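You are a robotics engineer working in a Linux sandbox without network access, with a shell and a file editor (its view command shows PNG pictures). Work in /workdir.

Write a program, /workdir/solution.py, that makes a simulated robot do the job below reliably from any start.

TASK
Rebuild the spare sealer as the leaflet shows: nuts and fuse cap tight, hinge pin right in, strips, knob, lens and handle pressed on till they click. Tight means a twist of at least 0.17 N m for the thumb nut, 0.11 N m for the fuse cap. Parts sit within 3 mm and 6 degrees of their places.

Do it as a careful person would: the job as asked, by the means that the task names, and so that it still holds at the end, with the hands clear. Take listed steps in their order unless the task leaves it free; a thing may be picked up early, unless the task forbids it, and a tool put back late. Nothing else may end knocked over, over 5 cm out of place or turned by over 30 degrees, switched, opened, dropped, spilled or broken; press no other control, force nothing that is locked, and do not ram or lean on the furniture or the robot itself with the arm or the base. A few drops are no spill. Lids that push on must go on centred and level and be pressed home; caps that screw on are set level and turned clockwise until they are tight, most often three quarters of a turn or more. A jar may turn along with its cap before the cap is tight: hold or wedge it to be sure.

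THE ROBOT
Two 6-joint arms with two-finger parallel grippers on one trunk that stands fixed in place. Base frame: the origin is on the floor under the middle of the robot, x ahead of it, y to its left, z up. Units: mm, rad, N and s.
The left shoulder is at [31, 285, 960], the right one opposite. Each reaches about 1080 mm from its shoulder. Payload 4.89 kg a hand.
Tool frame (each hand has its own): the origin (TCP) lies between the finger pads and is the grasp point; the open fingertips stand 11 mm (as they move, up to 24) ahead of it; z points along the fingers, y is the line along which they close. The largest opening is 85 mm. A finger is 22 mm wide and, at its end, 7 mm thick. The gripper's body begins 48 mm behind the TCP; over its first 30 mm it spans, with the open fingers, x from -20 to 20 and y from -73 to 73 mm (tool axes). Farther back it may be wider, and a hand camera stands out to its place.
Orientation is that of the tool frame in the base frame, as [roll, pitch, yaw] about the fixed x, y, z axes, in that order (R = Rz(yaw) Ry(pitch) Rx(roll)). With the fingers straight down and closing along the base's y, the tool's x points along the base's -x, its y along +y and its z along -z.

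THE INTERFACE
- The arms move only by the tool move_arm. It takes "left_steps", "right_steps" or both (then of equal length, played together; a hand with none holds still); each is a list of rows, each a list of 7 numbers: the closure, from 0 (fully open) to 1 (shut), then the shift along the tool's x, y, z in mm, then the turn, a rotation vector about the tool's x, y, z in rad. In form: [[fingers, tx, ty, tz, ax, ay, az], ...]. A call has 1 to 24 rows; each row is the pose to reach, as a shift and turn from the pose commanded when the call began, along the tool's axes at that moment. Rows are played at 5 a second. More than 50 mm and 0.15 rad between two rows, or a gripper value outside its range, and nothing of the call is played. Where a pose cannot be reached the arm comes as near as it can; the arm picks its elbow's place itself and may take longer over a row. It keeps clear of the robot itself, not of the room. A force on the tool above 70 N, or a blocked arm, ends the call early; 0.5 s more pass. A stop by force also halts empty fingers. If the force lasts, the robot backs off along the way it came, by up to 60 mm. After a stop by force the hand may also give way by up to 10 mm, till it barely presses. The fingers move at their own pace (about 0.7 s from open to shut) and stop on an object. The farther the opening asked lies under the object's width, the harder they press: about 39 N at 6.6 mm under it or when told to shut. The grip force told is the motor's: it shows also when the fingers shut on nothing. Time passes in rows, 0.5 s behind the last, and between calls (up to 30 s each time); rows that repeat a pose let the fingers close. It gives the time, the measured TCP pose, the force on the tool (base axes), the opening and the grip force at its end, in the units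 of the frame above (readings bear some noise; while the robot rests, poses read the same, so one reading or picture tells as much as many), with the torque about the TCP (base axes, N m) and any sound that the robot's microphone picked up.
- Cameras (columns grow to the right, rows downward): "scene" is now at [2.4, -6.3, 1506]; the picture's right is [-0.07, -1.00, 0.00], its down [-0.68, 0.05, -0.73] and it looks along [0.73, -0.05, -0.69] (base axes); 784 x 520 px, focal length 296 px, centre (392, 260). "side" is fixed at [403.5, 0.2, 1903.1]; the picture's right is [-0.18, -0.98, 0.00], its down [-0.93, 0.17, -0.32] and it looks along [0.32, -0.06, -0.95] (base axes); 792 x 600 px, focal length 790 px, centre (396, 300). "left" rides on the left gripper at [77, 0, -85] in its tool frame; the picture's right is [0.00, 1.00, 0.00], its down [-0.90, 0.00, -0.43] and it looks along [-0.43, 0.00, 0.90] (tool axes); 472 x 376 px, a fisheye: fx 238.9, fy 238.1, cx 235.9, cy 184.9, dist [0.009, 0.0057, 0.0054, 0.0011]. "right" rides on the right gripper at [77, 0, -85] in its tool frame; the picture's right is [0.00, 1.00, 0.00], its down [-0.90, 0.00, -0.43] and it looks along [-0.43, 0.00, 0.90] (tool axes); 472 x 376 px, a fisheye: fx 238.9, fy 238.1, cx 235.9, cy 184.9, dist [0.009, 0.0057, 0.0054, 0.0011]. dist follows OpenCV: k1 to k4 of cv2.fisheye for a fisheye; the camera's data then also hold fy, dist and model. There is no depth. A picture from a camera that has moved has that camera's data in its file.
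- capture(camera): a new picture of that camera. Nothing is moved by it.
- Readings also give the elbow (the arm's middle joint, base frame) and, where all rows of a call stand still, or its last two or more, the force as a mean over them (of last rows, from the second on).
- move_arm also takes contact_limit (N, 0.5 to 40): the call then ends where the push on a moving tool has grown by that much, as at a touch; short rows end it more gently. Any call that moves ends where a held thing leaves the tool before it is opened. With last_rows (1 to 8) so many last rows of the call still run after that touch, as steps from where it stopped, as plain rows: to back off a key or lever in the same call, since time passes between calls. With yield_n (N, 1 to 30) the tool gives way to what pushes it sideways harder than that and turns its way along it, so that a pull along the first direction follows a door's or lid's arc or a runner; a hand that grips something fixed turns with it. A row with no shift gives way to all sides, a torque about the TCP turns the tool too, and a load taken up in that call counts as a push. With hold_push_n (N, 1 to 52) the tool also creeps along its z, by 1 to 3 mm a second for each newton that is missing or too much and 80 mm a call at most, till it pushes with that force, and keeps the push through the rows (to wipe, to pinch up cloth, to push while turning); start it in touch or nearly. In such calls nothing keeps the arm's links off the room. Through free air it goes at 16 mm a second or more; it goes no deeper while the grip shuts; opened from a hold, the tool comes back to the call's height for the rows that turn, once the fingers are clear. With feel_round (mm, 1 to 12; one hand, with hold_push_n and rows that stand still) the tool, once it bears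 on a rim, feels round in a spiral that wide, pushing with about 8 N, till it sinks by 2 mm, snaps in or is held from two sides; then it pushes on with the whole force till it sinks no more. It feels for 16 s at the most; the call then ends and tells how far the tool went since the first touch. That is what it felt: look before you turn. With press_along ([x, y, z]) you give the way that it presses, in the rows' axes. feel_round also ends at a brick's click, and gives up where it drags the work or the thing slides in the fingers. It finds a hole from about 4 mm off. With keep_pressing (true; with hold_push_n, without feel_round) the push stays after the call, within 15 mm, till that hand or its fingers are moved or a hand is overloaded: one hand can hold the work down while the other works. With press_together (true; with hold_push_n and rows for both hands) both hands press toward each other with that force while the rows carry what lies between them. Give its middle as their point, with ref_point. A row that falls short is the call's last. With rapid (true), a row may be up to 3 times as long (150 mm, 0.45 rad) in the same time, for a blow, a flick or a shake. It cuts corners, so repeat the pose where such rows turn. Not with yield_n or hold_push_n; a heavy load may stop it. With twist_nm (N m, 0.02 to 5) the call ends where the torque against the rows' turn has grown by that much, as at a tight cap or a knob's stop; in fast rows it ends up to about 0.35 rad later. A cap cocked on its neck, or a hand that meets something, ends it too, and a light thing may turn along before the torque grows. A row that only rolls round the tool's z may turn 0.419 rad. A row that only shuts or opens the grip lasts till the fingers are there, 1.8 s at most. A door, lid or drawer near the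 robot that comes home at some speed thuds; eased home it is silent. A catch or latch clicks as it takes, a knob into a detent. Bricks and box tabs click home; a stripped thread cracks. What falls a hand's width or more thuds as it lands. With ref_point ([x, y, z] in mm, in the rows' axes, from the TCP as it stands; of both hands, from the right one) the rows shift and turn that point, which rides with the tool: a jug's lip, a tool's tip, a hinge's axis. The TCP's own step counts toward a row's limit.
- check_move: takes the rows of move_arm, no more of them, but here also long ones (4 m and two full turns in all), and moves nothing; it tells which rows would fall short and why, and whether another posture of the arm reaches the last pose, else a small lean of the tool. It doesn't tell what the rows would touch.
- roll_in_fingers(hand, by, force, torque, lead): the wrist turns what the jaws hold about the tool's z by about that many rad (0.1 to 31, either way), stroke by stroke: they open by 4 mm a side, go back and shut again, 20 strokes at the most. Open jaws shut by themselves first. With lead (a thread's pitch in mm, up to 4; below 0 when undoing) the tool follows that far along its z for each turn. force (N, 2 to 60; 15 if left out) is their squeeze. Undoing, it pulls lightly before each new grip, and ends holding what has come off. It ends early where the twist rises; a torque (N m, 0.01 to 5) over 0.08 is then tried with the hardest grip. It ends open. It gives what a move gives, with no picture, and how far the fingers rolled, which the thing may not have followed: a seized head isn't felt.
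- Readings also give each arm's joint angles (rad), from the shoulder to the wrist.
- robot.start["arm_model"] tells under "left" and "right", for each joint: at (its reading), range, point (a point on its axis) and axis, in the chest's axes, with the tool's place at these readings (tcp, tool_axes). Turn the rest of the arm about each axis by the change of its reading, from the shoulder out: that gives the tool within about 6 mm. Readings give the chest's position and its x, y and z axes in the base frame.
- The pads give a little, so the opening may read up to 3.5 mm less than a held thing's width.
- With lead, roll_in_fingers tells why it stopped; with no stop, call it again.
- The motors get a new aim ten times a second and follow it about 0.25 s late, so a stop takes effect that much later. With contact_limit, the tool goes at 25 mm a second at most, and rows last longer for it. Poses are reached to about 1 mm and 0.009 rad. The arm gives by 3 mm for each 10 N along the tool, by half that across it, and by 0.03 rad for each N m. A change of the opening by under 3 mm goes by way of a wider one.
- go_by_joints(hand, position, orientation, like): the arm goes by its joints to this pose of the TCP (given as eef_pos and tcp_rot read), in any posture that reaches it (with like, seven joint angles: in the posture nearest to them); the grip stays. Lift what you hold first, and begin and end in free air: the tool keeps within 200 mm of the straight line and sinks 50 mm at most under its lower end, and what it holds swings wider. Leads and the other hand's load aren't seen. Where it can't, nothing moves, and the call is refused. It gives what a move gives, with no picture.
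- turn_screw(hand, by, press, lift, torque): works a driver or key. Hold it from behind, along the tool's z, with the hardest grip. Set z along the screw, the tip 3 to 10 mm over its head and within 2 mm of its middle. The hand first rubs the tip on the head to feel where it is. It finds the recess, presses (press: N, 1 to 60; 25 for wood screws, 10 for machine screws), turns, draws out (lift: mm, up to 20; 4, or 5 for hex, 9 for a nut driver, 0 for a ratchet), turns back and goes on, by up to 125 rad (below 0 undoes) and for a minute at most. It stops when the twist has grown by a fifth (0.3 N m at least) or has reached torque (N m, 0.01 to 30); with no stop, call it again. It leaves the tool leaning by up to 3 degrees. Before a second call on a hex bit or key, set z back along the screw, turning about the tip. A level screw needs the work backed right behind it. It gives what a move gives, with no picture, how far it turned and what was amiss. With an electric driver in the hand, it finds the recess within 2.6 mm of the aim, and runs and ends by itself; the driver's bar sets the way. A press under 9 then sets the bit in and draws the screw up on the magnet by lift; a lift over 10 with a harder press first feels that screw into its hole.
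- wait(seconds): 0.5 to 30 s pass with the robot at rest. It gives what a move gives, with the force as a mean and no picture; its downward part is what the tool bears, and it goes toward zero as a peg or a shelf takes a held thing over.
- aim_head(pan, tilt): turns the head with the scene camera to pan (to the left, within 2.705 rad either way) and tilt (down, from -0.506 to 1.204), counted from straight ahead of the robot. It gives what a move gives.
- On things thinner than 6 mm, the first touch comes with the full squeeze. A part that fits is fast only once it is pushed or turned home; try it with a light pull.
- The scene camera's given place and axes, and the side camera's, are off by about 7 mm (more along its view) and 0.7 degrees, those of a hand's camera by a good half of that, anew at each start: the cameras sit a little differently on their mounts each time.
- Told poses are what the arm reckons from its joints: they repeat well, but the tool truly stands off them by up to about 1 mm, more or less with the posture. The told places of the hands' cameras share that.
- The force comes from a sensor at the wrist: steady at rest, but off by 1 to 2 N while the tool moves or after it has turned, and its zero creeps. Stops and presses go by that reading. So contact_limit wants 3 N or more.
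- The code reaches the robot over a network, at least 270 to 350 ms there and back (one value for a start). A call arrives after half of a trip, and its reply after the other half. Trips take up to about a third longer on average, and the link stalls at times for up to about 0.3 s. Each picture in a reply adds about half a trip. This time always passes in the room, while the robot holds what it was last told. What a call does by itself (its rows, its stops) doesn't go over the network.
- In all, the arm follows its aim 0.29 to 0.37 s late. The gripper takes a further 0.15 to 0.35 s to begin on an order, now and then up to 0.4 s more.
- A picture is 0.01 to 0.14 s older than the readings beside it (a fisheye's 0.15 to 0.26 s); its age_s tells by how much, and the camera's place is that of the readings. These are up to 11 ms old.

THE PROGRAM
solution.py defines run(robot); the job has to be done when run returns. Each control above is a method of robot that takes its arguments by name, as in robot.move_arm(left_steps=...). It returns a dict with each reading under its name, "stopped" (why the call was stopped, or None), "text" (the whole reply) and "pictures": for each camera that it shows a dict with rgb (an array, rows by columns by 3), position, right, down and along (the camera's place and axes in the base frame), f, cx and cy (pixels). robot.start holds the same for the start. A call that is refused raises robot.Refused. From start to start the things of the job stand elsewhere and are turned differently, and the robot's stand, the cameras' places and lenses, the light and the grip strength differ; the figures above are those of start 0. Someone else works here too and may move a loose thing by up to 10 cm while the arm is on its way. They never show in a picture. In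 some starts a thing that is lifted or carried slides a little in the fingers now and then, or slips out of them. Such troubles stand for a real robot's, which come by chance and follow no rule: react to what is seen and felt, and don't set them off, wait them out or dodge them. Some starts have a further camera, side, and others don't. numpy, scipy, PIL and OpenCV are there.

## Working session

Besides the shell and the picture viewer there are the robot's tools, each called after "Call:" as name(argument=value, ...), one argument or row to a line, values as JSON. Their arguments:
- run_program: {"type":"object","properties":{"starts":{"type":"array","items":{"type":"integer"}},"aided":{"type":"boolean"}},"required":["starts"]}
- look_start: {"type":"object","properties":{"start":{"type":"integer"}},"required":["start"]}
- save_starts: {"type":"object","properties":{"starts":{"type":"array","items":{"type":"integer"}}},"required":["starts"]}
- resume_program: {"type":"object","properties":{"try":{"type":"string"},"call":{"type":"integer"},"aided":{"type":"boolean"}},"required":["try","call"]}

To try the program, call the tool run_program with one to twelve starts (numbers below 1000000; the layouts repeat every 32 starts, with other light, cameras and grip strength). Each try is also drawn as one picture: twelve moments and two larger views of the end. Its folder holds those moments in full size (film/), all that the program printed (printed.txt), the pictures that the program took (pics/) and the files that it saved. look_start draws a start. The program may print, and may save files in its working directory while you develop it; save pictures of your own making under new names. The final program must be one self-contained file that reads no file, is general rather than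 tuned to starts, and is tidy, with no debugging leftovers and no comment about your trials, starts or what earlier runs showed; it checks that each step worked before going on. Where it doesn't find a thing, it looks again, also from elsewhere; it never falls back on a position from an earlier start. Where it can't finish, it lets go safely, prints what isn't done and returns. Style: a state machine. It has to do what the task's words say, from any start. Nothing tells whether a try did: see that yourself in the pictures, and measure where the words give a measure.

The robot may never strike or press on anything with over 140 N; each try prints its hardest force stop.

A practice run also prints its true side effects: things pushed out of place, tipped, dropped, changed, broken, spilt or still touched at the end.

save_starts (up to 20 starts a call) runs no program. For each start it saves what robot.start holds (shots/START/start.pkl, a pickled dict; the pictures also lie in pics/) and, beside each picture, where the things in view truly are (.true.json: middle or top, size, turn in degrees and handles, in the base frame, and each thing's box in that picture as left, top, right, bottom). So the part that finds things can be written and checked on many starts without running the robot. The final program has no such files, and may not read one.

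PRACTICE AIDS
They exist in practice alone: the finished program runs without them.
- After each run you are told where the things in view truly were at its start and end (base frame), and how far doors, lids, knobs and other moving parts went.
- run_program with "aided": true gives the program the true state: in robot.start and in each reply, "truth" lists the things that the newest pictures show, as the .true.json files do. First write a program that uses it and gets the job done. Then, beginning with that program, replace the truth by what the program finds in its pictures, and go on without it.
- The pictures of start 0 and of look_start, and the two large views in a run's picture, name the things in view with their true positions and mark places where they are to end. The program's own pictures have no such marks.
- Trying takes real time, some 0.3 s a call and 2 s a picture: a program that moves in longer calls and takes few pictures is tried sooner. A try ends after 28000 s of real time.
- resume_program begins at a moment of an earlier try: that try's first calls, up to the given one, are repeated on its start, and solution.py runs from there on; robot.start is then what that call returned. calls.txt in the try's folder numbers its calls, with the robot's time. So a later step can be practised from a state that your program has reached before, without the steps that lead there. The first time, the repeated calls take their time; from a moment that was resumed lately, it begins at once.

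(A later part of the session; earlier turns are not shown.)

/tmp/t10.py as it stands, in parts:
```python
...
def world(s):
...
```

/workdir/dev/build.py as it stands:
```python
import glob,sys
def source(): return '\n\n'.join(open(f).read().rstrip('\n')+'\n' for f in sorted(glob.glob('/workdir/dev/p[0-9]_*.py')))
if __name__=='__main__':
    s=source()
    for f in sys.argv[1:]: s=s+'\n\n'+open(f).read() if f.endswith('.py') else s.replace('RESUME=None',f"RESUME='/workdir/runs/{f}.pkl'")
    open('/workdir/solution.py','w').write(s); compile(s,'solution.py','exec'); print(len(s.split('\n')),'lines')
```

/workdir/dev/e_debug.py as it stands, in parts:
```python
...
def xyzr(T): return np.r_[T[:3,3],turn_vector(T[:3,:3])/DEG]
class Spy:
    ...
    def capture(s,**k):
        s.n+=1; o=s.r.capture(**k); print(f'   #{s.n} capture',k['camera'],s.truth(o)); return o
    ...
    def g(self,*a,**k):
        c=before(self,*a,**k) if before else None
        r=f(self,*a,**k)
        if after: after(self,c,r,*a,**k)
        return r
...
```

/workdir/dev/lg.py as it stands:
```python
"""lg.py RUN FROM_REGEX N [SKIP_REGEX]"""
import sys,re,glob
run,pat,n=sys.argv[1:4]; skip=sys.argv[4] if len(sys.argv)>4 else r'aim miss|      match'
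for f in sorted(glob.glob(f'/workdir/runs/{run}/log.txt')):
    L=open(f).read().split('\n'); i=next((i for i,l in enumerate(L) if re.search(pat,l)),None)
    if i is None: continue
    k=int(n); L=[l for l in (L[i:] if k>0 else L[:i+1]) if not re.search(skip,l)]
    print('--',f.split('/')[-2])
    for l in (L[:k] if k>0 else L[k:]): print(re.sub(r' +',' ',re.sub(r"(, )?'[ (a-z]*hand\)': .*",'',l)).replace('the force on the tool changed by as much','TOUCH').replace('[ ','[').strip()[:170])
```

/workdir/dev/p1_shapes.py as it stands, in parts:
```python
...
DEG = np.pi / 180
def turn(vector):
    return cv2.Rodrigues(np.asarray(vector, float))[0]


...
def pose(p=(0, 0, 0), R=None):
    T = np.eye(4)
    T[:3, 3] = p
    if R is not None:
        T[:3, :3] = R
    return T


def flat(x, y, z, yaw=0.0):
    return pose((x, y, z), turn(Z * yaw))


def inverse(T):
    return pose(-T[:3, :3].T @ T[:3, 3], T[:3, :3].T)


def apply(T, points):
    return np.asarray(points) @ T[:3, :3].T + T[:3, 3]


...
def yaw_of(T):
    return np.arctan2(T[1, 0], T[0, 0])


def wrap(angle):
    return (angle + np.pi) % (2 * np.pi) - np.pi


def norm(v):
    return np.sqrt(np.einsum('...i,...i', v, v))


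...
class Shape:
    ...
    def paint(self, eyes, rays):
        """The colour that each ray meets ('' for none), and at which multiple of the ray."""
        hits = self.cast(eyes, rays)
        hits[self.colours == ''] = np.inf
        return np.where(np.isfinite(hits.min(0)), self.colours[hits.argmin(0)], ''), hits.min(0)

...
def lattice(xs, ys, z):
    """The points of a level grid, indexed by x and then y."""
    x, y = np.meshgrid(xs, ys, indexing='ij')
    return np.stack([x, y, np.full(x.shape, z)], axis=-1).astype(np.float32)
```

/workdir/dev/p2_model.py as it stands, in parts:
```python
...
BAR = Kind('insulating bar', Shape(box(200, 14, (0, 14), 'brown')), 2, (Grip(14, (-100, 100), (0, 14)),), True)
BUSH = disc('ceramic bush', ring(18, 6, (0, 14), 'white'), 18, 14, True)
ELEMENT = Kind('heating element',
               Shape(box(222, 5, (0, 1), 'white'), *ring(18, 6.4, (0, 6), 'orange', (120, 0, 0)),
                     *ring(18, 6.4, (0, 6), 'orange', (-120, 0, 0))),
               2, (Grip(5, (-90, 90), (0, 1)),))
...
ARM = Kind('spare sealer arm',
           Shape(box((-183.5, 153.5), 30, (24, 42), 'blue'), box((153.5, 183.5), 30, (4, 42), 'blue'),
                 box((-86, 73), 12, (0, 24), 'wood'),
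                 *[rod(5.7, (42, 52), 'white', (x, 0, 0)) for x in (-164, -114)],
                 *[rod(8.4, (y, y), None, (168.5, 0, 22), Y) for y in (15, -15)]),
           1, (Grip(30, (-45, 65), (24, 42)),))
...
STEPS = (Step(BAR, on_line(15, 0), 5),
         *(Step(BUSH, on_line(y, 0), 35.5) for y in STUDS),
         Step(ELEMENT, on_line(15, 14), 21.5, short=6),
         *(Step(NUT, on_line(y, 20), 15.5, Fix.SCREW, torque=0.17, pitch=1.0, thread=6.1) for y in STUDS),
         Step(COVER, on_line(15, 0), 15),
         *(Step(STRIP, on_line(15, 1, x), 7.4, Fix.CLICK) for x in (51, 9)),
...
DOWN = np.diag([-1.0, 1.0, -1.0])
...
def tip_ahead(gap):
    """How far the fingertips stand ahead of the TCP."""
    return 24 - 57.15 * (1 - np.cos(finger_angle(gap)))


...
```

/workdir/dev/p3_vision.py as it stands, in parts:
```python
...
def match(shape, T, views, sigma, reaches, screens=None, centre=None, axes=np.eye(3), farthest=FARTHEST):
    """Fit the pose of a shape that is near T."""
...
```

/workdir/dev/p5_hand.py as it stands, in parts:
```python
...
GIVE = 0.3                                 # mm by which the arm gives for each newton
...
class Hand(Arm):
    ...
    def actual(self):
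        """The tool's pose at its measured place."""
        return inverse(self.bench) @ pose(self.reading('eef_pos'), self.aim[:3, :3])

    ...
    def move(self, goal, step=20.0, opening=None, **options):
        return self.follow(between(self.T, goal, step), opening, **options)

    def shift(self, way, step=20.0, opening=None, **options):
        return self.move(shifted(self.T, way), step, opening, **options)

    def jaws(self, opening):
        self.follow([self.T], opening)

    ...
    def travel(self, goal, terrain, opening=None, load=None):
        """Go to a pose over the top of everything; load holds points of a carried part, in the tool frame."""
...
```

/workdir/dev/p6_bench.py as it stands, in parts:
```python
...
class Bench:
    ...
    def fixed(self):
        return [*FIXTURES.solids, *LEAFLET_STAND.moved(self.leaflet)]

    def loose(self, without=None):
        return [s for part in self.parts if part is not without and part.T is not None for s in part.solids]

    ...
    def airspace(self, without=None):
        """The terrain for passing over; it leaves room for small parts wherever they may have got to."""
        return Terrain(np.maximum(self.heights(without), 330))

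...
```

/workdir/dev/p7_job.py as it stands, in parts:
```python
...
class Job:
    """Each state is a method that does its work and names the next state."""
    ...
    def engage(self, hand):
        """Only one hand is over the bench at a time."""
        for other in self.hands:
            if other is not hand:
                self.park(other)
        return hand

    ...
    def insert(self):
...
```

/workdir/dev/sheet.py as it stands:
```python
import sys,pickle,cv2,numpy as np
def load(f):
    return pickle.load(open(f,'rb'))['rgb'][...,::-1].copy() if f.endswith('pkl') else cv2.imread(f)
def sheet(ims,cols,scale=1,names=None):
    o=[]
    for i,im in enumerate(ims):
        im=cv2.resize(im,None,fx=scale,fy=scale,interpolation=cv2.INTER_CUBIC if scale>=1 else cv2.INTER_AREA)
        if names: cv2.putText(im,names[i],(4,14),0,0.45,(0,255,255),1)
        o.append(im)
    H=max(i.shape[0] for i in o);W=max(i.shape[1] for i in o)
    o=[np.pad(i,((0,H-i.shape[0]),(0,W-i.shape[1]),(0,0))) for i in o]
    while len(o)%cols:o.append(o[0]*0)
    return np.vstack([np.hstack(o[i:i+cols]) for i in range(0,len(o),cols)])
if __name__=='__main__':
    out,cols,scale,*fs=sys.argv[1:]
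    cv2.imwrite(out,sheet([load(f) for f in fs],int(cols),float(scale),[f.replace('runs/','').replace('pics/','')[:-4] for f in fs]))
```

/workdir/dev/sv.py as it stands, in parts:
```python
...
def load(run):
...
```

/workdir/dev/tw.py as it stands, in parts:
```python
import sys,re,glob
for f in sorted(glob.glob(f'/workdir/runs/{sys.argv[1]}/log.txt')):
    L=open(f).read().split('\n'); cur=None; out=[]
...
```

View /workdir/v/a.png

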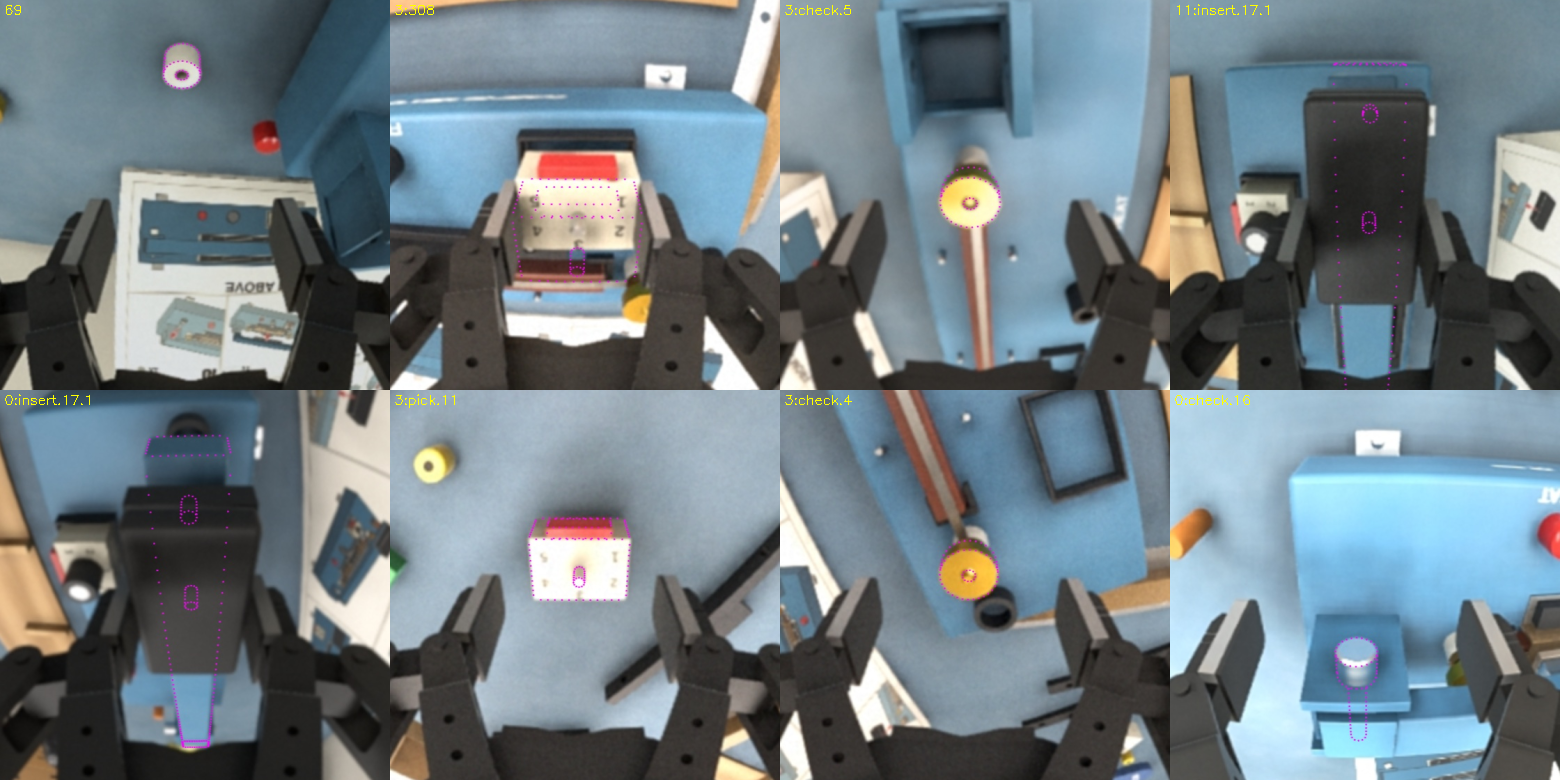

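```bash
cd /workdir && python3 dev/lg.py 012_start3 '== check 3 ' -8 | cut -c1-130; python3 dev/lg.py 012_start3 '== check 3 ' 3;  python3 dev/lg.py 012_start3 '== check 2 ' 3; python3 dev/lg.py 012_start3 '== insert 5 ' 40 | grep -v "HELD\|SEAT" | cut -c1-130; python3 dev/lg.py 012_start12 '== pick 2 ' 4; tail -n 30 runs/012_start3/printed.txt | cut -c1-200; ls runs/012_start3 runs/012_start3/pics | head -30
```

```text
-- 012_start3
#112 t230 r1 > [31.2 13. 110.8] F -0.2 0.0 -0.1 M 0.01 -0.01 0.0 g 4.8 34.0
OVER [0.46 -0.35 25.46 0.01 -0.01 -0.01]
#113 t233 r10 conta4 > [31.1 12.6 91.4] F 0.5 0.2 1.0 M -0.18 0.0 0.01 g 4.8 34.0
OVER [0.05 -0.24 6.06 0.02 0.01 -0.02]
OVER [0.05 -0.24 6.06 0.02 0.01 -0.02]
#114 t235 r1 > [31.1 12.6 91.4] F -0.1 0.3 0.0 M -0.04 -0.01 0.0 g 9.9 0.0
#115 t236 r1 > [31.2 12.4 100.8] F -0.1 0.2 -0.8 M -0.03 0.0 0.0 g 9.9 0.0
== check 3 heating element t236.2 call115 cpu26
-- 012_start3
== check 3 heating element t236.2 call115 cpu26
#116 t238 r1 > [31.1 12.4 100.9] F 0.1 0.0 -0.7 M 0.0 0.02 0.0 g 69.9 0.1
#117 capture right [[31.2, 14.7, 69.2]]
-- 012_start3
== check 2 ceramic bush t211.0 call100 cpu25
#101 t213 r1 > [30.6 -115.2 139.1] F 0.0 -0.2 -0.5 M 0.02 -0.01 0.01 g 70.4 0.0
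#102 capture right [[32.8, 135.7, 56.2], [30.7, -104.3, 56.2]]
-- 012_start3
== insert 5 thumb nut t428.7 call195 cpu29
#196 t433 r18 > [29.7 -105.3 123.6] F -0.6 1.0 0.2 M -0.17 -0.1 -0.01 g 24.8 37.4
#197 capture right [[32.8, 135.7, 76.2], [30.7, -104.3, 101.2]]
#198 t435 r2 > [29.7 -105.3 119.2] F -1.0 0.7 0.4 M -0.15 -0.16 -0.03 g 24.8 36.9
#199 capture right [[32.8, 135.7, 76.2], [30.7, -104.3, 97.2]]
#200 t437 r1 > [30. -105.4 117.6] F -0.8 0.9 0.4 M -0.16 -0.13 -0.03 g 24.8 36.7
OVER [0.62 0. 19.86 0. -0.01 -0.01]
#201 t439 r12 conta4 > [30. -105.4 104.1] F 0.0 -0.1 0.4 M 0.01 -0.05 -0.01 g 24.8 37.1 row 8: TOUCH
OVER [0.62 0. 6.36 0. -0.01 -0.01]
OVER [0.62 0. 6.36 0. -0.01 -0.01]
#202 t441 r1 > [29.1 -105.2 104.1] F 0.0 -0.2 -0.1 M 0.04 -0.02 0.0 g 28.8 0.1
#203 t442 r2 > [29.4 -105.4 137.9] F 0.3 -0.4 -0.7 M 0.04 0.04 -0.01 g 28.8 0.0
== screw 5 thumb nut t442.1 call203 cpu29
#204 t446 r13 > [29.9 -105. 130. ] F -2.4 3.5 1.5 M -0.58 -0.39 -0.06 g 49.9 0.1
#205 capture right [[32.8, 135.7, 76.2], [31.7, -104.3, 81.2]]
#206 t448 r1 > [29.9 -104.9 130.2] F -2.3 3.9 1.5 M -0.63 -0.38 -0.05 g 32.0 0.2
#207 t450 r7 conta6 > [30.1 -105. 95.9] F 0.0 0.3 0.0 M -0.05 0.01 0.02 g 32.0 0.0
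#208 t452 r1 > [30.4 -104.7 96.1] F 0.9 3.2 0.0 M -0.08 -0.01 0.05 g 23.9 16.7
#209 t457 r20 > [31.4 -105.4 95. ] F 13.0 -8.2 -4.1 M 1.58 0.81 0.25 g 23.7 14.6
#210 t459 r1 > [31.4 -105.4 95.1] F 5.4 -9.4 -4.0 M 1.54 0.88 0.12 g 31.5 0.0
#211 t462 r14 > [29.9 -105.2 96. ] F 0.0 0.0 -0.4 M -0.01 0.02 0.0 g 31.5 0.0
#212 t464 r1 > [30.1 -104.7 96.1] F 0.6 3.6 -0.2 M 0.18 -0.03 -0.02 g 23.2 20.4
#213 t466 r5 > [31.3 -104.9 96.2] F 8.0 1.5 -0.6 M 0.22 0.0 0.34 g 24.8 33.2
#214 t468 r1 > [31.3 -104.9 96.2] F 1.0 -1.4 -0.4 M 0.19 0.15 0.02 g 32.4 0.1
#215 t470 r1 > [29.1 -105. 115.3] F 0.3 -1.4 -1.1 M 0.21 0.06 0.03 g 32.4 0.1
== check 5 thumb nut t469.6 call215 cpu29
#216 t471 r1 > [29.2 -105.1 115.6] F 0.6 -1.5 -1.2 M 0.25 0.1 0.03 g 70.4 0.1
#217 capture right [[32.8, 135.7, 76.2], [31.7, -104.3, 80.2]]
CHECK thumb nut [-2.34 0.12 2.64 0. 0.12 -0. ] 0.48622670756798214 1.0
== plan 6 glass cloth cover t471.3 call217 cpu29
PLAN right 3.5 last True play 12 hold [-33.15 0. 28.76] pitch -15 part [-44.52 227.74 0. 0. 0. 166.1 ]
== pick 6 glass cloth cover t471.3 call217 cpu30
#218 t476 r12 > [-76.4 236. 79.4] F 2.7 -5.6 -2.5 M 0.85 0.33 0.25 g 60.5 0.1
#219 capture right [[-40.8, 229.0, 8.2]]
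-- 012_start12
== pick 2 ceramic bush t177.1 call74 cpu26
#75 t180 r6 > [-2.7 -365.6 66.7] F 3.0 2.4 -3.5 M -0.34 0.43 0.06 g 59.8 0.0
#76 capture right [[-4.7, -366.5, 6.7], [-13.5, -217.4, 6.7]]
#77 t182 r1 > [-2.6 -365.4 66.6] F 3.0 2.2 -3.5 M -0.32 0.45 0.06 g 29.9 0.1
runs/012_start3:
calls.txt
film
film.png
log.txt
ov
pics
printed.txt
solution.py
st
vw

runs/012_start3/pics:
000_left.json
000_left.png
000_right.json
000_right.png
000_scene.json
000_scene.png
000_side.json
000_side.png
004_left.json
004_left.png
007_left.json
007_left.png
009_left.json
009_left.png
012_left.json
012_left.png
015_left.json
```

```bash
cd /workdir && grep -B3 "left the tool" runs/0{09,10,11,12}*/log.txt | grep -v STOP | sed 's/runs\///; s/\/log.txt//; s/ F .* g / g /; s/the held thing left the tool.*pose//' | tr -s ' ' | cut -c1-150 | grep -v '^--'
```

```text
010_start7-SEAT [ 0.34 -0.18 0.33] 0.01
010_start7- #111 t237.4 l rows1 {} -> [ 31.38 15.69 111.39] F [0.0, -0.1, -0.4] M [0.01, -0.03, 0.0] gap 4.9 28.8 {"left joints allow a turn about the
010_start7-OVER [-0.38 0.84 23.96 0. 0. 0. ]
010_start7: #112 t238.9 l rows9 {'contact_limit': 4} -> [ 31.18 15.69 107.39] F [-0.2, 0.3, 0.2] M [-0.03, -0.01, -0.02] gap 0.0 26.1 stopped in row 4
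011_start12- #317 t746 l1 > [51. 39.3 95. ] g 9.9 0.0 
011_start12- #318 t747 l1 > [51.7 39.3 87. ] g 9.5 0.0 
011_start12-== press 7 clamp strip t747.1 call318 cpu34
011_start12: #319 t749 l12 > [ 51.8 34. 116.5] g 0.0 29.0 row 6: is now the measured one'} 
011_start12:clamp strip: the left hand was held up: stopped in row 6 (left hand): is now the measured one
011_start5- #324 t763 r8 conta5 > [-158.4 321.2 42.8] g 17.1 0.0 
011_start5- #325 t764 r1 > [-158.4 321.1 42.7] g 4.9 42.5 
011_start5-== insert 7 clamp strip t764.3 call325 cpu33
011_start5: #326 t767 r17 > [-34.2 138.6 126.2] g 0.0 32.2 row 11: is now the measured one'} 
011_start5:clamp strip: the right hand was held up: stopped in row 11 (right hand): is now the measured one
011_start5- #346 t818 r8 conta5 > [-55.2 283.8 42.1] g 16.8 0.1 
011_start5- #347 t820 r1 > [-54.9 283.9 43.6] g 4.9 41.9 
011_start5-== insert 8 clamp strip t819.5 call347 cpu35
011_start5: #348 t822 r11 > [ 6. 21.4 132.7] g 0.0 36.0 row 11: is now the measured one'} 
011_start5:clamp strip: the right hand was held up: stopped in row 11 (right hand): is now the measured one
011_start5- #561 t1240 r11 conta5 > [-170.4 418.6 26.6] g 51.1 0.0 
011_start5- #562 t1242 r1 > [-170.3 418.6 26.7] g 39.9 43.8 
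011_start5-== insert 17 handle t1242.4 call562 cpu45
011_start5: #563 t1245 r13 > [-77.5 292.5 86.1] g 0.0 35.9 row 8: is now the measured one'} 
011_start5:handle: the right hand was held up: stopped in row 8 (right hand): is now the measured one
011_start7- #120 t242 l11 conta5 > [-160.2 -1.3 40. ] g 16.7 0.0 
011_start7- #121 t244 l1 > [-160.2 -1.3 39.8] g 4.9 29.5 
011_start7-== insert 3 heating element t243.6 call121 cpu27
011_start7: #122 t246 l9 > [ 26.9 13.9 121.9] g 0.0 25.6 row 9: is now the measured one'} 
011_start7:heating element: the left hand was held up: stopped in row 9 (left hand): is now the measured one
011_start7- #497 t1123 r10 conta5 > [-232.9 -398.4 27.7] g 27.7 0.0 
011_start7- #498 t1124 r1 > [-232.8 -398.3 26.6] g 16.0 31.9 
011_start7-== insert 16 hinge pin t1124.1 call498 cpu43
011_start7: #499 t1127 r14 > [-118.7 -231.6 89.4] g 0.0 25.5 row 9: is now the measured one'} 
011_start7:hinge pin: the right hand was held up: stopped in row 9 (right hand): is now the measured one
012_start12- #198 t515 l12 conta5 > [-44.2 254.6 28.5] g 34.3 0.1 
012_start12- #199 t516 l1 > [-44.3 254.6 28.7] g 22.1 35.9 
012_start12-== insert 6 glass cloth cover t516.2 call199 cpu31
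012_start12: #200 t520 l18 > [ 27.6 23.8 122.9] g 0.0 26.8 row 17: the held thing left the tool; the comman 
012_start12:glass cloth cover: the left hand was held up: stopped in row 17 (left hand): is now the measured one
012_start3- #221 t482 r13 conta5 > [-73.9 235.7 29. ] g 34.5 0.0 
012_start3- #222 t483 r1 > [-74. 235.7 29.2] g 22.1 37.2 
012_start3-== insert 6 glass cloth cover t483.3 call222 cpu30
012_start3: #223 t485 r24 > [-71.1 237.1 74.9] g 0.0 26.8 row 5: the held thing left the tool; the command 
012_start3:glass cloth cover: the right hand was held up: stopped in row 5 (right hand): is now the measured one
012_start3- #231 t506 l8 conta5 > [-38. 365.2 42.8] g 16.3 0.0 
012_start3- #232 t508 l1 > [-38. 365.3 43. ] g 5.3 33.9 
012_start3-== insert 7 clamp strip t507.8 call232 cpu30
012_start3: #233 t510 l21 > [-17.5 292.9 101.8] g 0.0 30.1 row 9: the held thing left the tool; the command 
012_start3:clamp strip: the left hand was held up: stopped in row 9 (left hand): is now the measured one
012_start3- #392 t868 r9 conta5 > [-212.2 0.9 52.2] g 41.6 0.2 
012_start3- #393 t870 r1 > [-212. 0.8 52.4] g 29.9 36.8 
012_start3-== insert 15 spare sealer arm t869.5 call393 cpu52
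012_start3: #394 t872 r16 > [-108.5 4.3 127.3] g 0.0 29.4 row 10: the held thing left the tool; the comman 
012_start3:spare sealer arm: the right hand was held up: stopped in row 10 (right hand): is now the measured one
```

```bash
cd /workdir && for r in runs/0{07,08,09,10,11,12}*; do [ -f $r/log.txt ] && echo "$r picks $(grep -c '== pick' $r/log.txt) slips $(grep -v STOP $r/log.txt | grep -c 'left the tool') moved $(grep -c 'no longer\|did not get' $r/log.txt)"; done; ls runs/012_start3/film
```

```text
runs/007_start0 picks 0 slips 0 moved 0
runs/007_start11 picks 0 slips 0 moved 0
runs/007_start12 picks 0 slips 0 moved 0
runs/007_start13 picks 0 slips 0 moved 0
runs/007_start21 picks 0 slips 0 moved 0
runs/007_start22 picks 0 slips 0 moved 0
runs/007_start24 picks 0 slips 0 moved 0
runs/007_start25 picks 0 slips 0 moved 0
runs/007_start26 picks 0 slips 0 moved 0
runs/007_start5 picks 0 slips 0 moved 0
runs/007_start7 picks 0 slips 0 moved 0
runs/007_start9 picks 0 slips 0 moved 0
runs/008_start0 picks 0 slips 0 moved 0
runs/009_start11 picks 0 slips 0 moved 0
runs/009_start12 picks 0 slips 0 moved 0
runs/009_start21 picks 0 slips 0 moved 0
runs/009_start22 picks 0 slips 0 moved 0
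runs/009_start24 picks 0 slips 0 moved 0
runs/009_start25 picks 0 slips 0 moved 0
runs/009_start26 picks 0 slips 0 moved 0
runs/009_start5 picks 0 slips 0 moved 0
runs/009_start7 picks 0 slips 0 moved 0
runs/009_start9 picks 0 slips 0 moved 0
runs/010_start7 picks 5 slips 1 moved 0
runs/011_start12 picks 18 slips 2 moved 0
runs/011_start5 picks 21 slips 6 moved 0
runs/011_start7 picks 18 slips 4 moved 0
runs/012_start0 picks 19 slips 0 moved 0
runs/012_start1 picks 18 slips 0 moved 0
runs/012_start11 picks 21 slips 0 moved 0
runs/012_start12 picks 18 slips 2 moved 1
runs/012_start2 picks 18 slips 0 moved 0
runs/012_start3 picks 17 slips 6 moved 1
runs/012_start4 picks 19 slips 0 moved 1
runs/012_start9 picks 18 slips 0 moved 0
00_0s.png
01_35s.png
02_62s.png
03_121s.png
04_178s.png
05_223s.png
06_317s.png
07_392s.png
08_549s.png
09_758s.png
10_851s.png
11_969s.png
```

```bash
cd /workdir/dev && cat > /tmp/t11.py <<'E'
import sys; sys.path.insert(0,'/workdir/dev')
from lib import *
import re
for r in sorted(glob.glob('/workdir/runs/'+sys.argv[1])):
    st=None; off=None
    for l in open(r+'/log.txt'):
        if l.startswith('=='): st=l.split()[1]; first=True
        m=re.match(r'\s+#(\d+) capture \w+ (\[\[.*\]\])',l)
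        if m and st in('pick','insert') and first and os.path.exists(f'{r}/vw/{m[1]}.pkl'):
            first=False
            d=pickle.load(open(f'{r}/vw/{m[1]}.pkl','rb')); k=STEPS[d['index']].kind; tr=np.array(eval(m[2]))
            T=d['parts'][d['index']][0] if st=='pick' else d['T']@d['held']
            e=tr-apply(T,k.shape.middle); e=e[norm(e).argmin()]
            if st=='insert' and norm(e+Z*.5)>2.6: print(r[-11:],m[1],k.name,'bench',e,'tool',e@d['T'][:3,:3],'mid',apply(d['held'],k.shape.middle))
E
python3 /tmp/t11.py '01[12]*'; python3 - <<'E'
import json,glob
t=json.load(open(glob.glob('/workdir/shots/0/pics/*side.true.json')[0]))
for x in t['things'][:40]:
    if x['name'] in('hinge pin','spare sealer arm','insulating bar','heating element','clamp strip'): print(x)
print([k for k in t if k!='things'])
E
cat /tmp/t10.py; cat /tmp/t6.py
```

```text
/011_start5 146 thumb nut bench [-2.57 -0.39 -1.04] tool [2.71 0.06 0.7 ] mid [-0.06  0.   20.09]
/011_start5 537 hinge pin bench [-2.78 -0.09  0.97] tool [ 2.62 -0.08 -1.34] mid [-32.16   0.    17.62]
/011_start7 291 clamp strip bench [ 0.74 -0.72 -4.17] tool [-0.71  0.74  4.17] mid [ 0.88 -0.   29.56]
/011_start7 465 timer knob bench [-2.47  0.89 -0.52] tool [ 1.36  2.27 -0.38] mid [ 4.39  0.   21.21]
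/012_start0 92 ceramic bush bench [-0.03  2.4   0.9 ] tool [ 2.26 -0.03 -1.2 ] mid [ 0.92 -0.   19.11]
/012_start0 530 hinge pin bench [0.49 1.12 2.42] tool [-0.49  1.12 -2.42] mid [-28.52  -0.    22.17]
012_start12 99 heating element bench [ 0.18 -1.24  2.47] tool [-1.84  0.19 -2.07] mid [-0.09  0.   20.79]
012_start12 225 clamp strip bench [1.76 0.3  4.99] tool [-0.38  1.76 -4.98] mid [ 1.77 -0.   27.13]
/012_start3 242 clamp strip bench [-0.59  0.06 -3.73] tool [ 1.02 -0.59  3.59] mid [ 3.55 -0.   28.3 ]
/012_start3 308 timer module bench [ 0.31  0.74 -5.39] tool [-0.31  0.74  5.39] mid [ 2.17  0.   14.06]
/012_start4 305 rubber buffer bench [1.86 2.99 1.18] tool [-3.67  0.5   0.24] mid [ 7.53  0.   28.41]
/012_start4 431 spare sealer arm bench [-0.04 -1.26  1.83] tool [ 0.75  0.04 -2.1 ] mid [ 4.17  0.   16.77]
{'name': 'insulating bar', 'centre': [769.0, -331.0, 749.0], 'size': [200.0, 14.0, 14.0], 'yaw': -101.0, 'tilt': 86, 'foot_top_z': [740.0, 758.0], 'box': [494, 279, 624, 292]}
{'name': 'heating element', 'centre': [694.0, -111.0, 757.0], 'size': [258.0, 18.0, 6.0], 'yaw': -88.0, 'tilt': 4, 'foot_top_z': [746.0, 768.0], 'box': [345, 331, 514, 379]}
{'name': 'spare sealer arm', 'centre': [650.0, -112.0, 776.0], 'size': [367.0, 30.0, 52.0], 'yaw': -90.0, 'tilt': 0, 'foot_top_z': [750.0, 802.0], 'box': [309, 346, 564, 413]}
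{'name': 'hinge pin', 'centre': [661.0, -440.0, 756.0], 'size': [16.0, 61.0, 16.0], 'yaw': -87.0, 'tilt': 19, 'foot_top_z': [738.0, 773.0], 'box': [642, 318, 657, 359]}
{'name': 'clamp strip', 'centre': [840.0, 225.0, 753.0], 'size': [160.0, 14.0, 27.0], 'yaw': 0.0, 'tilt': 0, 'foot_top_z': [740.0, 767.0], 'box': [186, 256, 207, 356]}
{'name': 'clamp strip', 'centre': [974.0, 323.0, 753.0], 'size': [160.0, 14.0, 27.0], 'yaw': -26.0, 'tilt': 0, 'foot_top_z': [740.0, 767.0], 'box': [102, 191, 149, 285]}
['time_s']
import sys; sys.path.insert(0,'/workdir/dev')
from lib import *
co=pickle.load(open('/workdir/dev/coarse.pkl','rb'))
def world(s):
    if os.path.exists(f'/tmp/b{s}.pkl') and s!=9:
        Ts,L,cl,B=pickle.load(open(f'/tmp/b{s}.pkl','rb')); b=Bench(L); b.clutter=cl
        for p,T in zip(b.parts,Ts): p.T=T
        return b,B
    S,L=co[s]; tt=true_things(s)
    B={9:flat(745,-476.5,740,-45*DEG),13:flat(723.7,497.8,740,45*DEG)}.get(s,flat(863.3,round((S[1,3]+10)/50)*50-10,740))
    b=Bench(L if abs(L[2,3])<100 else inverse(B)@L); b.clutter=pickle.load(open('/tmp/b12.pkl','rb'))[2]
    for p in b.parts:
        t=next((t for t in tt if t['name']==p.kind.name),None)
        if t is None: continue
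        tt.remove(t); c=apply(inverse(B),np.array(t['centre'],float)); yaw=[v for k,v in t.items() if 'turn' in k or 'yaw' in k][0]*DEG-yaw_of(B)
        T=flat(0,0,0,yaw+(np.pi/2 if p.kind in(TIMER,PIN) else 0))
        if p.kind is PIN: T=T@flat(0,0,0,np.pi)@pose(R=turn(Y*86*DEG))
        p.T=shifted(T,c-apply(T,p.kind.shape.middle))
    return b,B
if __name__=='__main__':
  for s in map(int,sys.argv[1:]):
    b,B=world(s); arms=[Arm(n,B) for n in('right','left')]; t0=time.time(); print(s,int(B[1,3]),end=' ')
    for st,p in zip(STEPS,b.parts):
        if p.T is not None:
            ter=Terrain(b.heights(p)); txt=''; show=False
            for _ in range(3):
                sts=[T for T in upright_stances(p.kind) if T[2,3]<5]
                leg,last=plan(st,p.T,arms,ter,sts[::max(1,len(sts)//8)])
                if leg is None: txt+='NONE'; show=True; break
                txt+=f"{leg.hand.name[0]}{leg.cost:.0f}@{np.arccos(np.clip(-(p.T@leg.turn_at_source@leg.hold)[2,2],-1,1))/DEG:.0f}"+('' if leg.source.play==12 else f'p{leg.source.play}')
                show|=leg.cost>3.5 or not last
                if last: break
                p.T=leg.goal.T
            if show: print(p.kind.name.split()[-1]+':'+txt,end=' ')
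        p.T=st.seat
    print(round(time.time()-t0))
import sys; sys.path.insert(0,'/workdir/dev')
from lib import *
old=Bench.seek
def seek(self,part,atlas,st):
    old(self,part,atlas,st); k=part.kind
    tr=[apply(inverse(B),np.array(t['centre'],float)) for t in tt if t['name']==k.name]
    if not tr and part.T is not None: tr=[part.centre]
    er=lambda m:min([norm(apply(m.T,k.shape.middle)-t) for t in tr] or [99])
    g=[m for m in self.fits if er(m)<10]; b=[m for m in self.fits if er(m)>=10]
    store.append((s,k.name,[(m.T,m.support,er(m)<10) for m in self.fits],tr))
    g=max(g,key=lambda m:m.support,default=None); b=max([m.support for m in b] or [0])
    ok=g and part.T is g.T
    print(f"{k.name.split()[-1]}:{g.support*100 if g else 0:.0f}/{b*100:.0f}"+('' if ok else '!!')+(f'e{er(g):.0f}' if g and er(g)>3 else ''),end=' ')
Bench.seek=seek; store=[]
for s in map(int,sys.argv[1:]):
    vs,B,L=survey(s); t0=time.time(); tt=true_things(s)
    b=Bench(L); b.fit_leaflet(vs); print(s,end=' ')
    b.survey([v for v in vs if v.i in(0,3) or v.i>4])
    print(round(time.time()-t0))
    pickle.dump(([p.T for p in b.parts],b.leaflet,b.clutter,B),open(f'/tmp/b{s}.pkl','wb'))
pickle.dump(store,open(f'/tmp/fits{sys.argv[1]}.pkl','wb'))
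```

```bash
cd /workdir/dev && cat sheet.py; cat > /tmp/t12.py <<'E'
import sys; sys.path.insert(0,'/tmp')
from t10 import *
def topview(b,k=0.6):
    sh=Shape(*b.fixed(),*b.loose()); g=lattice(np.arange(260,-290,-1/k),np.arange(520,-520,-1/k),600)
    col={'':(200,180,150),'blue':(200,120,60),'black':(20,20,20),'white':(255,255,255),'wood':(100,160,200),'brown':(40,50,130),'brass':(0,210,230),'orange':(0,120,255),'red':(0,0,255),'grey':(110,110,110),'metal':(220,220,220)}
    c=np.concatenate([sh.paint(x,-Z)[0] for x in g]); return np.array([col[x] for x in c],np.uint8).reshape(*g.shape[:2],3)
if __name__=='__main__':
    ims=[topview(world(int(s))[0]) for s in sys.argv[1:]]
    cv2.imwrite('/workdir/v/a.png',sheet(ims,2,1,sys.argv[1:]))
E
python3 /tmp/t12.py 8 21 26 31
```

```text
import sys,pickle,cv2,numpy as np
def load(f):
    return pickle.load(open(f,'rb'))['rgb'][...,::-1].copy() if f.endswith('pkl') else cv2.imread(f)
def sheet(ims,cols,scale=1,names=None):
    o=[]
    for i,im in enumerate(ims):
        im=cv2.resize(im,None,fx=scale,fy=scale,interpolation=cv2.INTER_CUBIC if scale>=1 else cv2.INTER_AREA)
        if names: cv2.putText(im,names[i],(4,14),0,0.45,(0,255,255),1)
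        o.append(im)
    H=max(i.shape[0] for i in o);W=max(i.shape[1] for i in o)
    o=[np.pad(i,((0,H-i.shape[0]),(0,W-i.shape[1]),(0,0))) for i in o]
    while len(o)%cols:o.append(o[0]*0)
    return np.vstack([np.hstack(o[i:i+cols]) for i in range(0,len(o),cols)])
if __name__=='__main__':
    out,cols,scale,*fs=sys.argv[1:]
    cv2.imwrite(out,sheet([load(f) for f in fs],int(cols),float(scale),[f.replace('runs/','').replace('pics/','')[:-4] for f in fs]))
```

View /workdir/v/a.png

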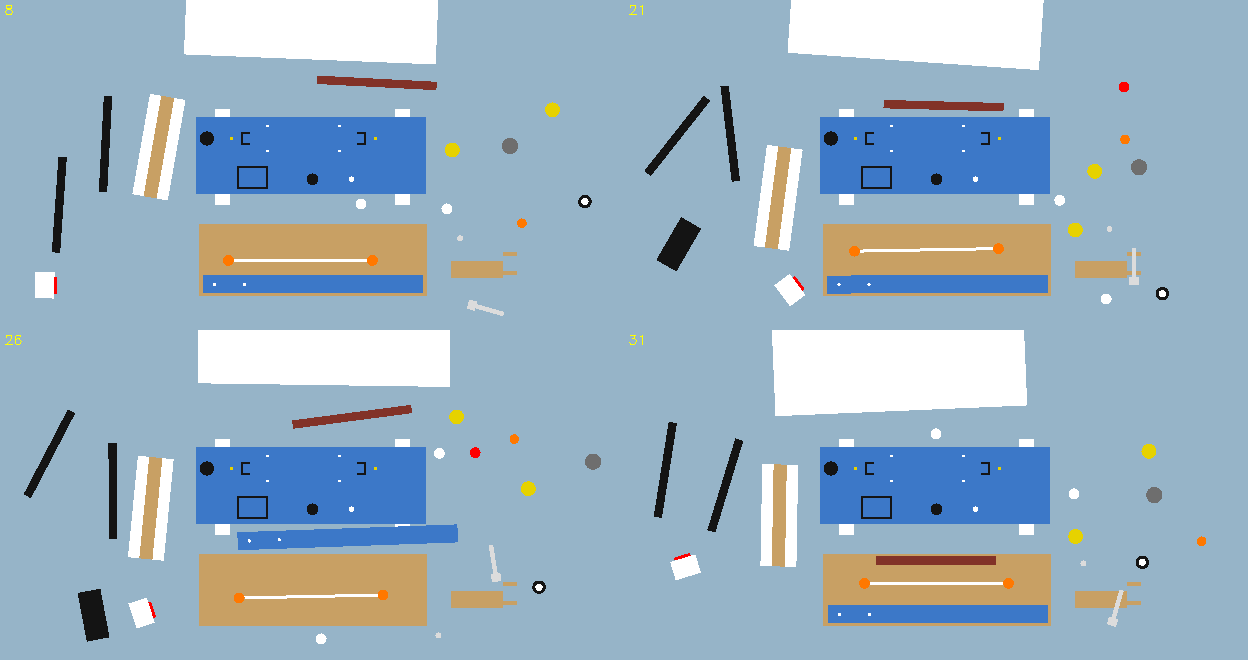

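```bash
cd /workdir/dev && cat > /tmp/t13.py <<'E'
import sys; sys.path.insert(0,'/tmp')
from t10 import *
W={}
for s in range(32):
    b,B=world(s); W[s]=([p.T for p in b.parts],b.leaflet,B)
    if s in(8,21,26,31):
        print(s,xyzr(B),xyzr(b.leaflet))
        for p in b.parts:
            if p.kind is {8:ELEMENT,21:BAR,26:ARM,31:BUSH}[s]: print('  ',xyzr(p.T))
pickle.dump(W,open('/workdir/dev/worlds.pkl','wb'))
print([int(W[s][2][1,3]) for s in W])
E
python3 /tmp/t13.py; grep -A1 "== insert 15" ../runs/012_start{0,1,2,9}/log.txt | cut -c1-140 | grep '#'; grep -A40 "== insert 15" ../runs/012_start1/log.txt | grep '#' | head -9 | cut -c1-150; sed -n 1,90p x.py | grep "^def"
```

```text
8 [ 863.3 -160.   740.     0.     0.     0. ] [161.79   4.45   0.     0.     0.    -2.28]
   [-173.3    20.03    6.      0.      0.    -90.  ]
21 [863.75 -11.37 739.7    0.     0.     0.03] [158.44  38.85   0.3   -0.02  -0.56  -3.93]
   [ 84.7  -11.83  -0.03  -0.17   0.17  88.52]
26 [863.22  -9.49 740.53   0.     0.    -0.23] [168.95 -18.56  -0.53   0.     0.09  -0.83]
   [-84.7  -58.58  -0.13  -0.    -0.   -87.96]
31 [863.3 -10.  740.    0.    0.    0. ] [126.15  58.54   0.     0.     0.     2.45]
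   [ 87.73   1.     0.     0.     0.   179.  ]
   [ -12.27 -229.01    0.      0.      0.    153.  ]
[-110, -160, -110, -60, -60, -210, -10, 188, -160, -476, -210, 498, -9, 497, -60, -110, -110, -10, -110, -60, -60, -11, 189, -10, -10, -159, -9, -10, -160, -110, -10, -10]
../runs/012_start0/log.txt-   #514 t1188 r16  > [ 30.7   8.4 153.3] F -1.0 0.7 -2.4 M -0.09 -0.15 -0.01 g 30.0 38.2   
../runs/012_start1/log.txt-   #488 t1014 r16  > [ 30.6   8.5 156.9] F -0.7 -0.2 -3.2 M 0.03 -0.09 -0.03 g 30.0 27.9   
../runs/012_start2/log.txt-   #524 t1140 r16  > [ 30.3   9.2 154.1] F 0.4 -0.7 -4.4 M 0.14 0.06 0.02 g 29.9 23.9   
../runs/012_start9/log.txt-   #448 t1056 r16  > [ 30.1   8.  154.8] F 0.4 -0.6 -3.6 M 0.09 0.02 0.01 g 30.0 24.9   
   #488 t1014 r16  > [ 30.6   8.5 156.9] F -0.7 -0.2 -3.2 M 0.03 -0.09 -0.03 g 30.0 27.9   
   #489 capture right [[30.7, 8.1, 137.9]]
   #490 t1016 r1  > [ 30.8   8.3 154.7] F -0.3 0.1 -3.5 M -0.02 -0.05 -0.02 g 30.0 28.2   
   #491 capture right [[30.7, 8.1, 134.9]]
   #492 t1018 r1  > [ 31.1   9.5 152.1] F -0.2 -0.2 -3.2 M 0.07 -0.04 -0.03 g 30.0 27.8   
   #493 t1023 r21 conta4 > [ 31.    9.2 113.5] F 0.1 0.1 -2.0 M -0.11 0.03 -0.02 g 30.0 28.1 row 21: the force on the tool changed by as much  
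   #494 t1025 r1  > [ 29.9   9.3 113.4] F 0.4 -0.1 -0.2 M -0.02 0.07 0.0 g 34.5 0.0   
   #495 t1026 r2  > [ 30.2   9.5 142.5] F 0.0 0.4 -0.5 M -0.1 0.01 0.01 g 34.5 0.0   
   #496 t1028 r1  > [ 30.1   9.6 142.4] F 0.2 0.3 -0.6 M -0.07 0.03 0.03 g 70.5 0.0   
def rot(axis,a): 
def pose(p=(0,0,0),R=np.eye(3)):
def tool(p,yaw=0,pitch=0,roll=0):
def ik(hand,T):
def up(T,dz,dx=0,dy=0): return pose(T[:3,3]+[dx,dy,dz],T[:3,:3])
def tip(p,yaw=0,pitch=0,back=24):
def go(a,T,z=900,grip=None):
def pick(a,T,w,tag):
def things(r,name): return sorted([t for t in r['truth'] if t['name']==name],key=lambda t:t['centre'][0])
def tr(a,name):
def along(a,v=(0,0,-1)): return [float(x) for x in a.T[:3,:3].T@np.array(v,float)]
def seat(a,T,clear,tag,force=10,press=False):
def drop(a,w,tag,name=None):
def number(): return int(os.getcwd().split('start')[-1].split('_')[0])
```

```bash
cd /workdir/dev && cat > e_exp.py <<'E'
def run(robot):
    global _spy
    out=sys.stdout; sys.stdout=open('log.txt','w',buffering=1)
    _spy=Spy(robot); j=_spy.job=Job(_spy); _spy.state='exp'
    n=int(os.getcwd().split('start')[-1].split('_')[0])
    Ts,L,B=pickle.load(open('/workdir/dev/worlds.pkl','rb'))[n%32]
    B=flat(863.3,round((B[1,3]+10)/50)*50-10,740)
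    b=j.bench=Bench(L)
    for p,T in zip(b.parts,Ts): p.T=T
    j.hands=[Hand(_spy,k,B) for k in('left','right')]; Lh,R=j.hands
    def tr(h,name):
        o=robot.capture(camera=h.name); tt=o['truth']; tt=tt['things'] if isinstance(tt,dict) else tt
        r=[(apply(inverse(B),np.array(t['centre'],float)),t['yaw'],t['tilt']) for t in tt if t['name']==name]; print('TRUE',name,r); return r
    def tool(tip,yaw=0,pitch=0,gap=0,roll=0):
        Rm=turn(Z*yaw*DEG)@turn(Y*pitch*DEG)@turn(X*roll*DEG)@DOWN; return pose(np.array(tip,float)-tip_ahead(gap)*Rm[:,2],Rm)
    try: experiment(n,j,b,Lh,R,tr,tool)
    except Exception: traceback.print_exc(file=sys.stdout)
    finally: sys.stdout=out
E
cat > e_1.py <<'E'
def experiment(n,j,b,Lh,R,tr,tool):
    air=b.airspace()
    if n==8:
        j.engage(R)
        for k,(pitch,press) in enumerate(((0,0.0),(0,-0.8),(0,0.7),(7.5,0))):
            if k==0: c=np.array([-173.3,20,9])
            R.travel(tool((c[0],c[1],80),90,pitch),air,14)
            c=tr(R,'heating element')[0][0]
            R.move(tool((c[0],c[1],20),90,pitch),5,contact_limit=5)
            R.move(tool((c[0],c[1],0),90,pitch),2,contact_limit=4); R.shift(Z*(press+.001)); R.jaws(0); R.shift(Z*25,5); tr(R,'heating element')
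            R.shift(-Z*30,2,contact_limit=3); R.jaws(12); R.shift(Z*60); tr(R,'heating element')
    if n==0:
        j.engage(Lh)
        for gap in (20,50):
            Lh.travel(tool((-100,-20,80),90,0,gap),air,gap)
            for depth in (3,6,10,14,18,22,26,30,34,38,41):
                Lh.move(tool((-62-gap/2-(32 if depth>30 else 20),-20,49.2-depth),90,0,gap),5,contact_limit=8)
                Lh.shift(X*30,1.5,contact_limit=3); print('PROFILE',gap,depth,-62-Lh.actual[0,3]-gap/2,Lh.force)
                Lh.move(tool((-62-gap/2-(32 if depth>29 else 20),-20,49.2-depth),90,0,gap))
            Lh.shift(Z*60)
    if n==2:
        j.engage(R)
        p=b.parts[0]; c=p.centre; yaw=wrap(2*yaw_of(p.T))/2/DEG
        R.travel(tool((c[0],c[1],80),yaw),air,0)
        for f,s in ((3,1),(8,-1),(15,1)):
            c=tr(R,'insulating bar')[0][0]
            R.move(tool((c[0],c[1],c[2]+15),yaw),5,contact_limit=5); R.shift(-Z*20,2,contact_limit=3); R.shift(-Z*f*GIVE)
            R.shift(p.T[:3,1]*12*s,2); R.shift(Z*50)
        tr(R,'insulating bar')
E
cd .. && python3 dev/build.py dev/e_debug.py dev/e_exp.py dev/e_1.py; python3 /tmp/t12.py 0 2 >/dev/null; python3 - <<'E'
import pickle
W=pickle.load(open('/workdir/dev/worlds.pkl','rb'))
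for s in range(8): print(s,W[s][0][0][:3,3].round(),W[s][0][0][:2,0].round(2))
E
```

```text
1858 lines
0 [ -94. -220.    2.] [0.19 0.98]
1 [-101.   37.    0.] [ 0.03 -1.  ]
2 [-123.    0.   18.] [ 0. -1.]
3 [  53. -204.    0.] [-1.    0.05]
4 [-90. 195.  14.] [-0.09  1.  ]
5 [-117.   95.   18.] [0. 1.]
6 [127. 109.   0.] [-0.02  1.  ]
7 [-114. -125.   11.] [-0.17  0.98]
```

```bash
cd /workdir && sed -i 's/if n==2:/if n==1:/; s/((3,1),(8,-1),(15,1))/((3,1),(8,-0.6),(15,0.6))/' dev/e_1.py && python3 dev/build.py dev/e_debug.py dev/e_exp.py dev/e_1.py
```

```text
1858 lines
```

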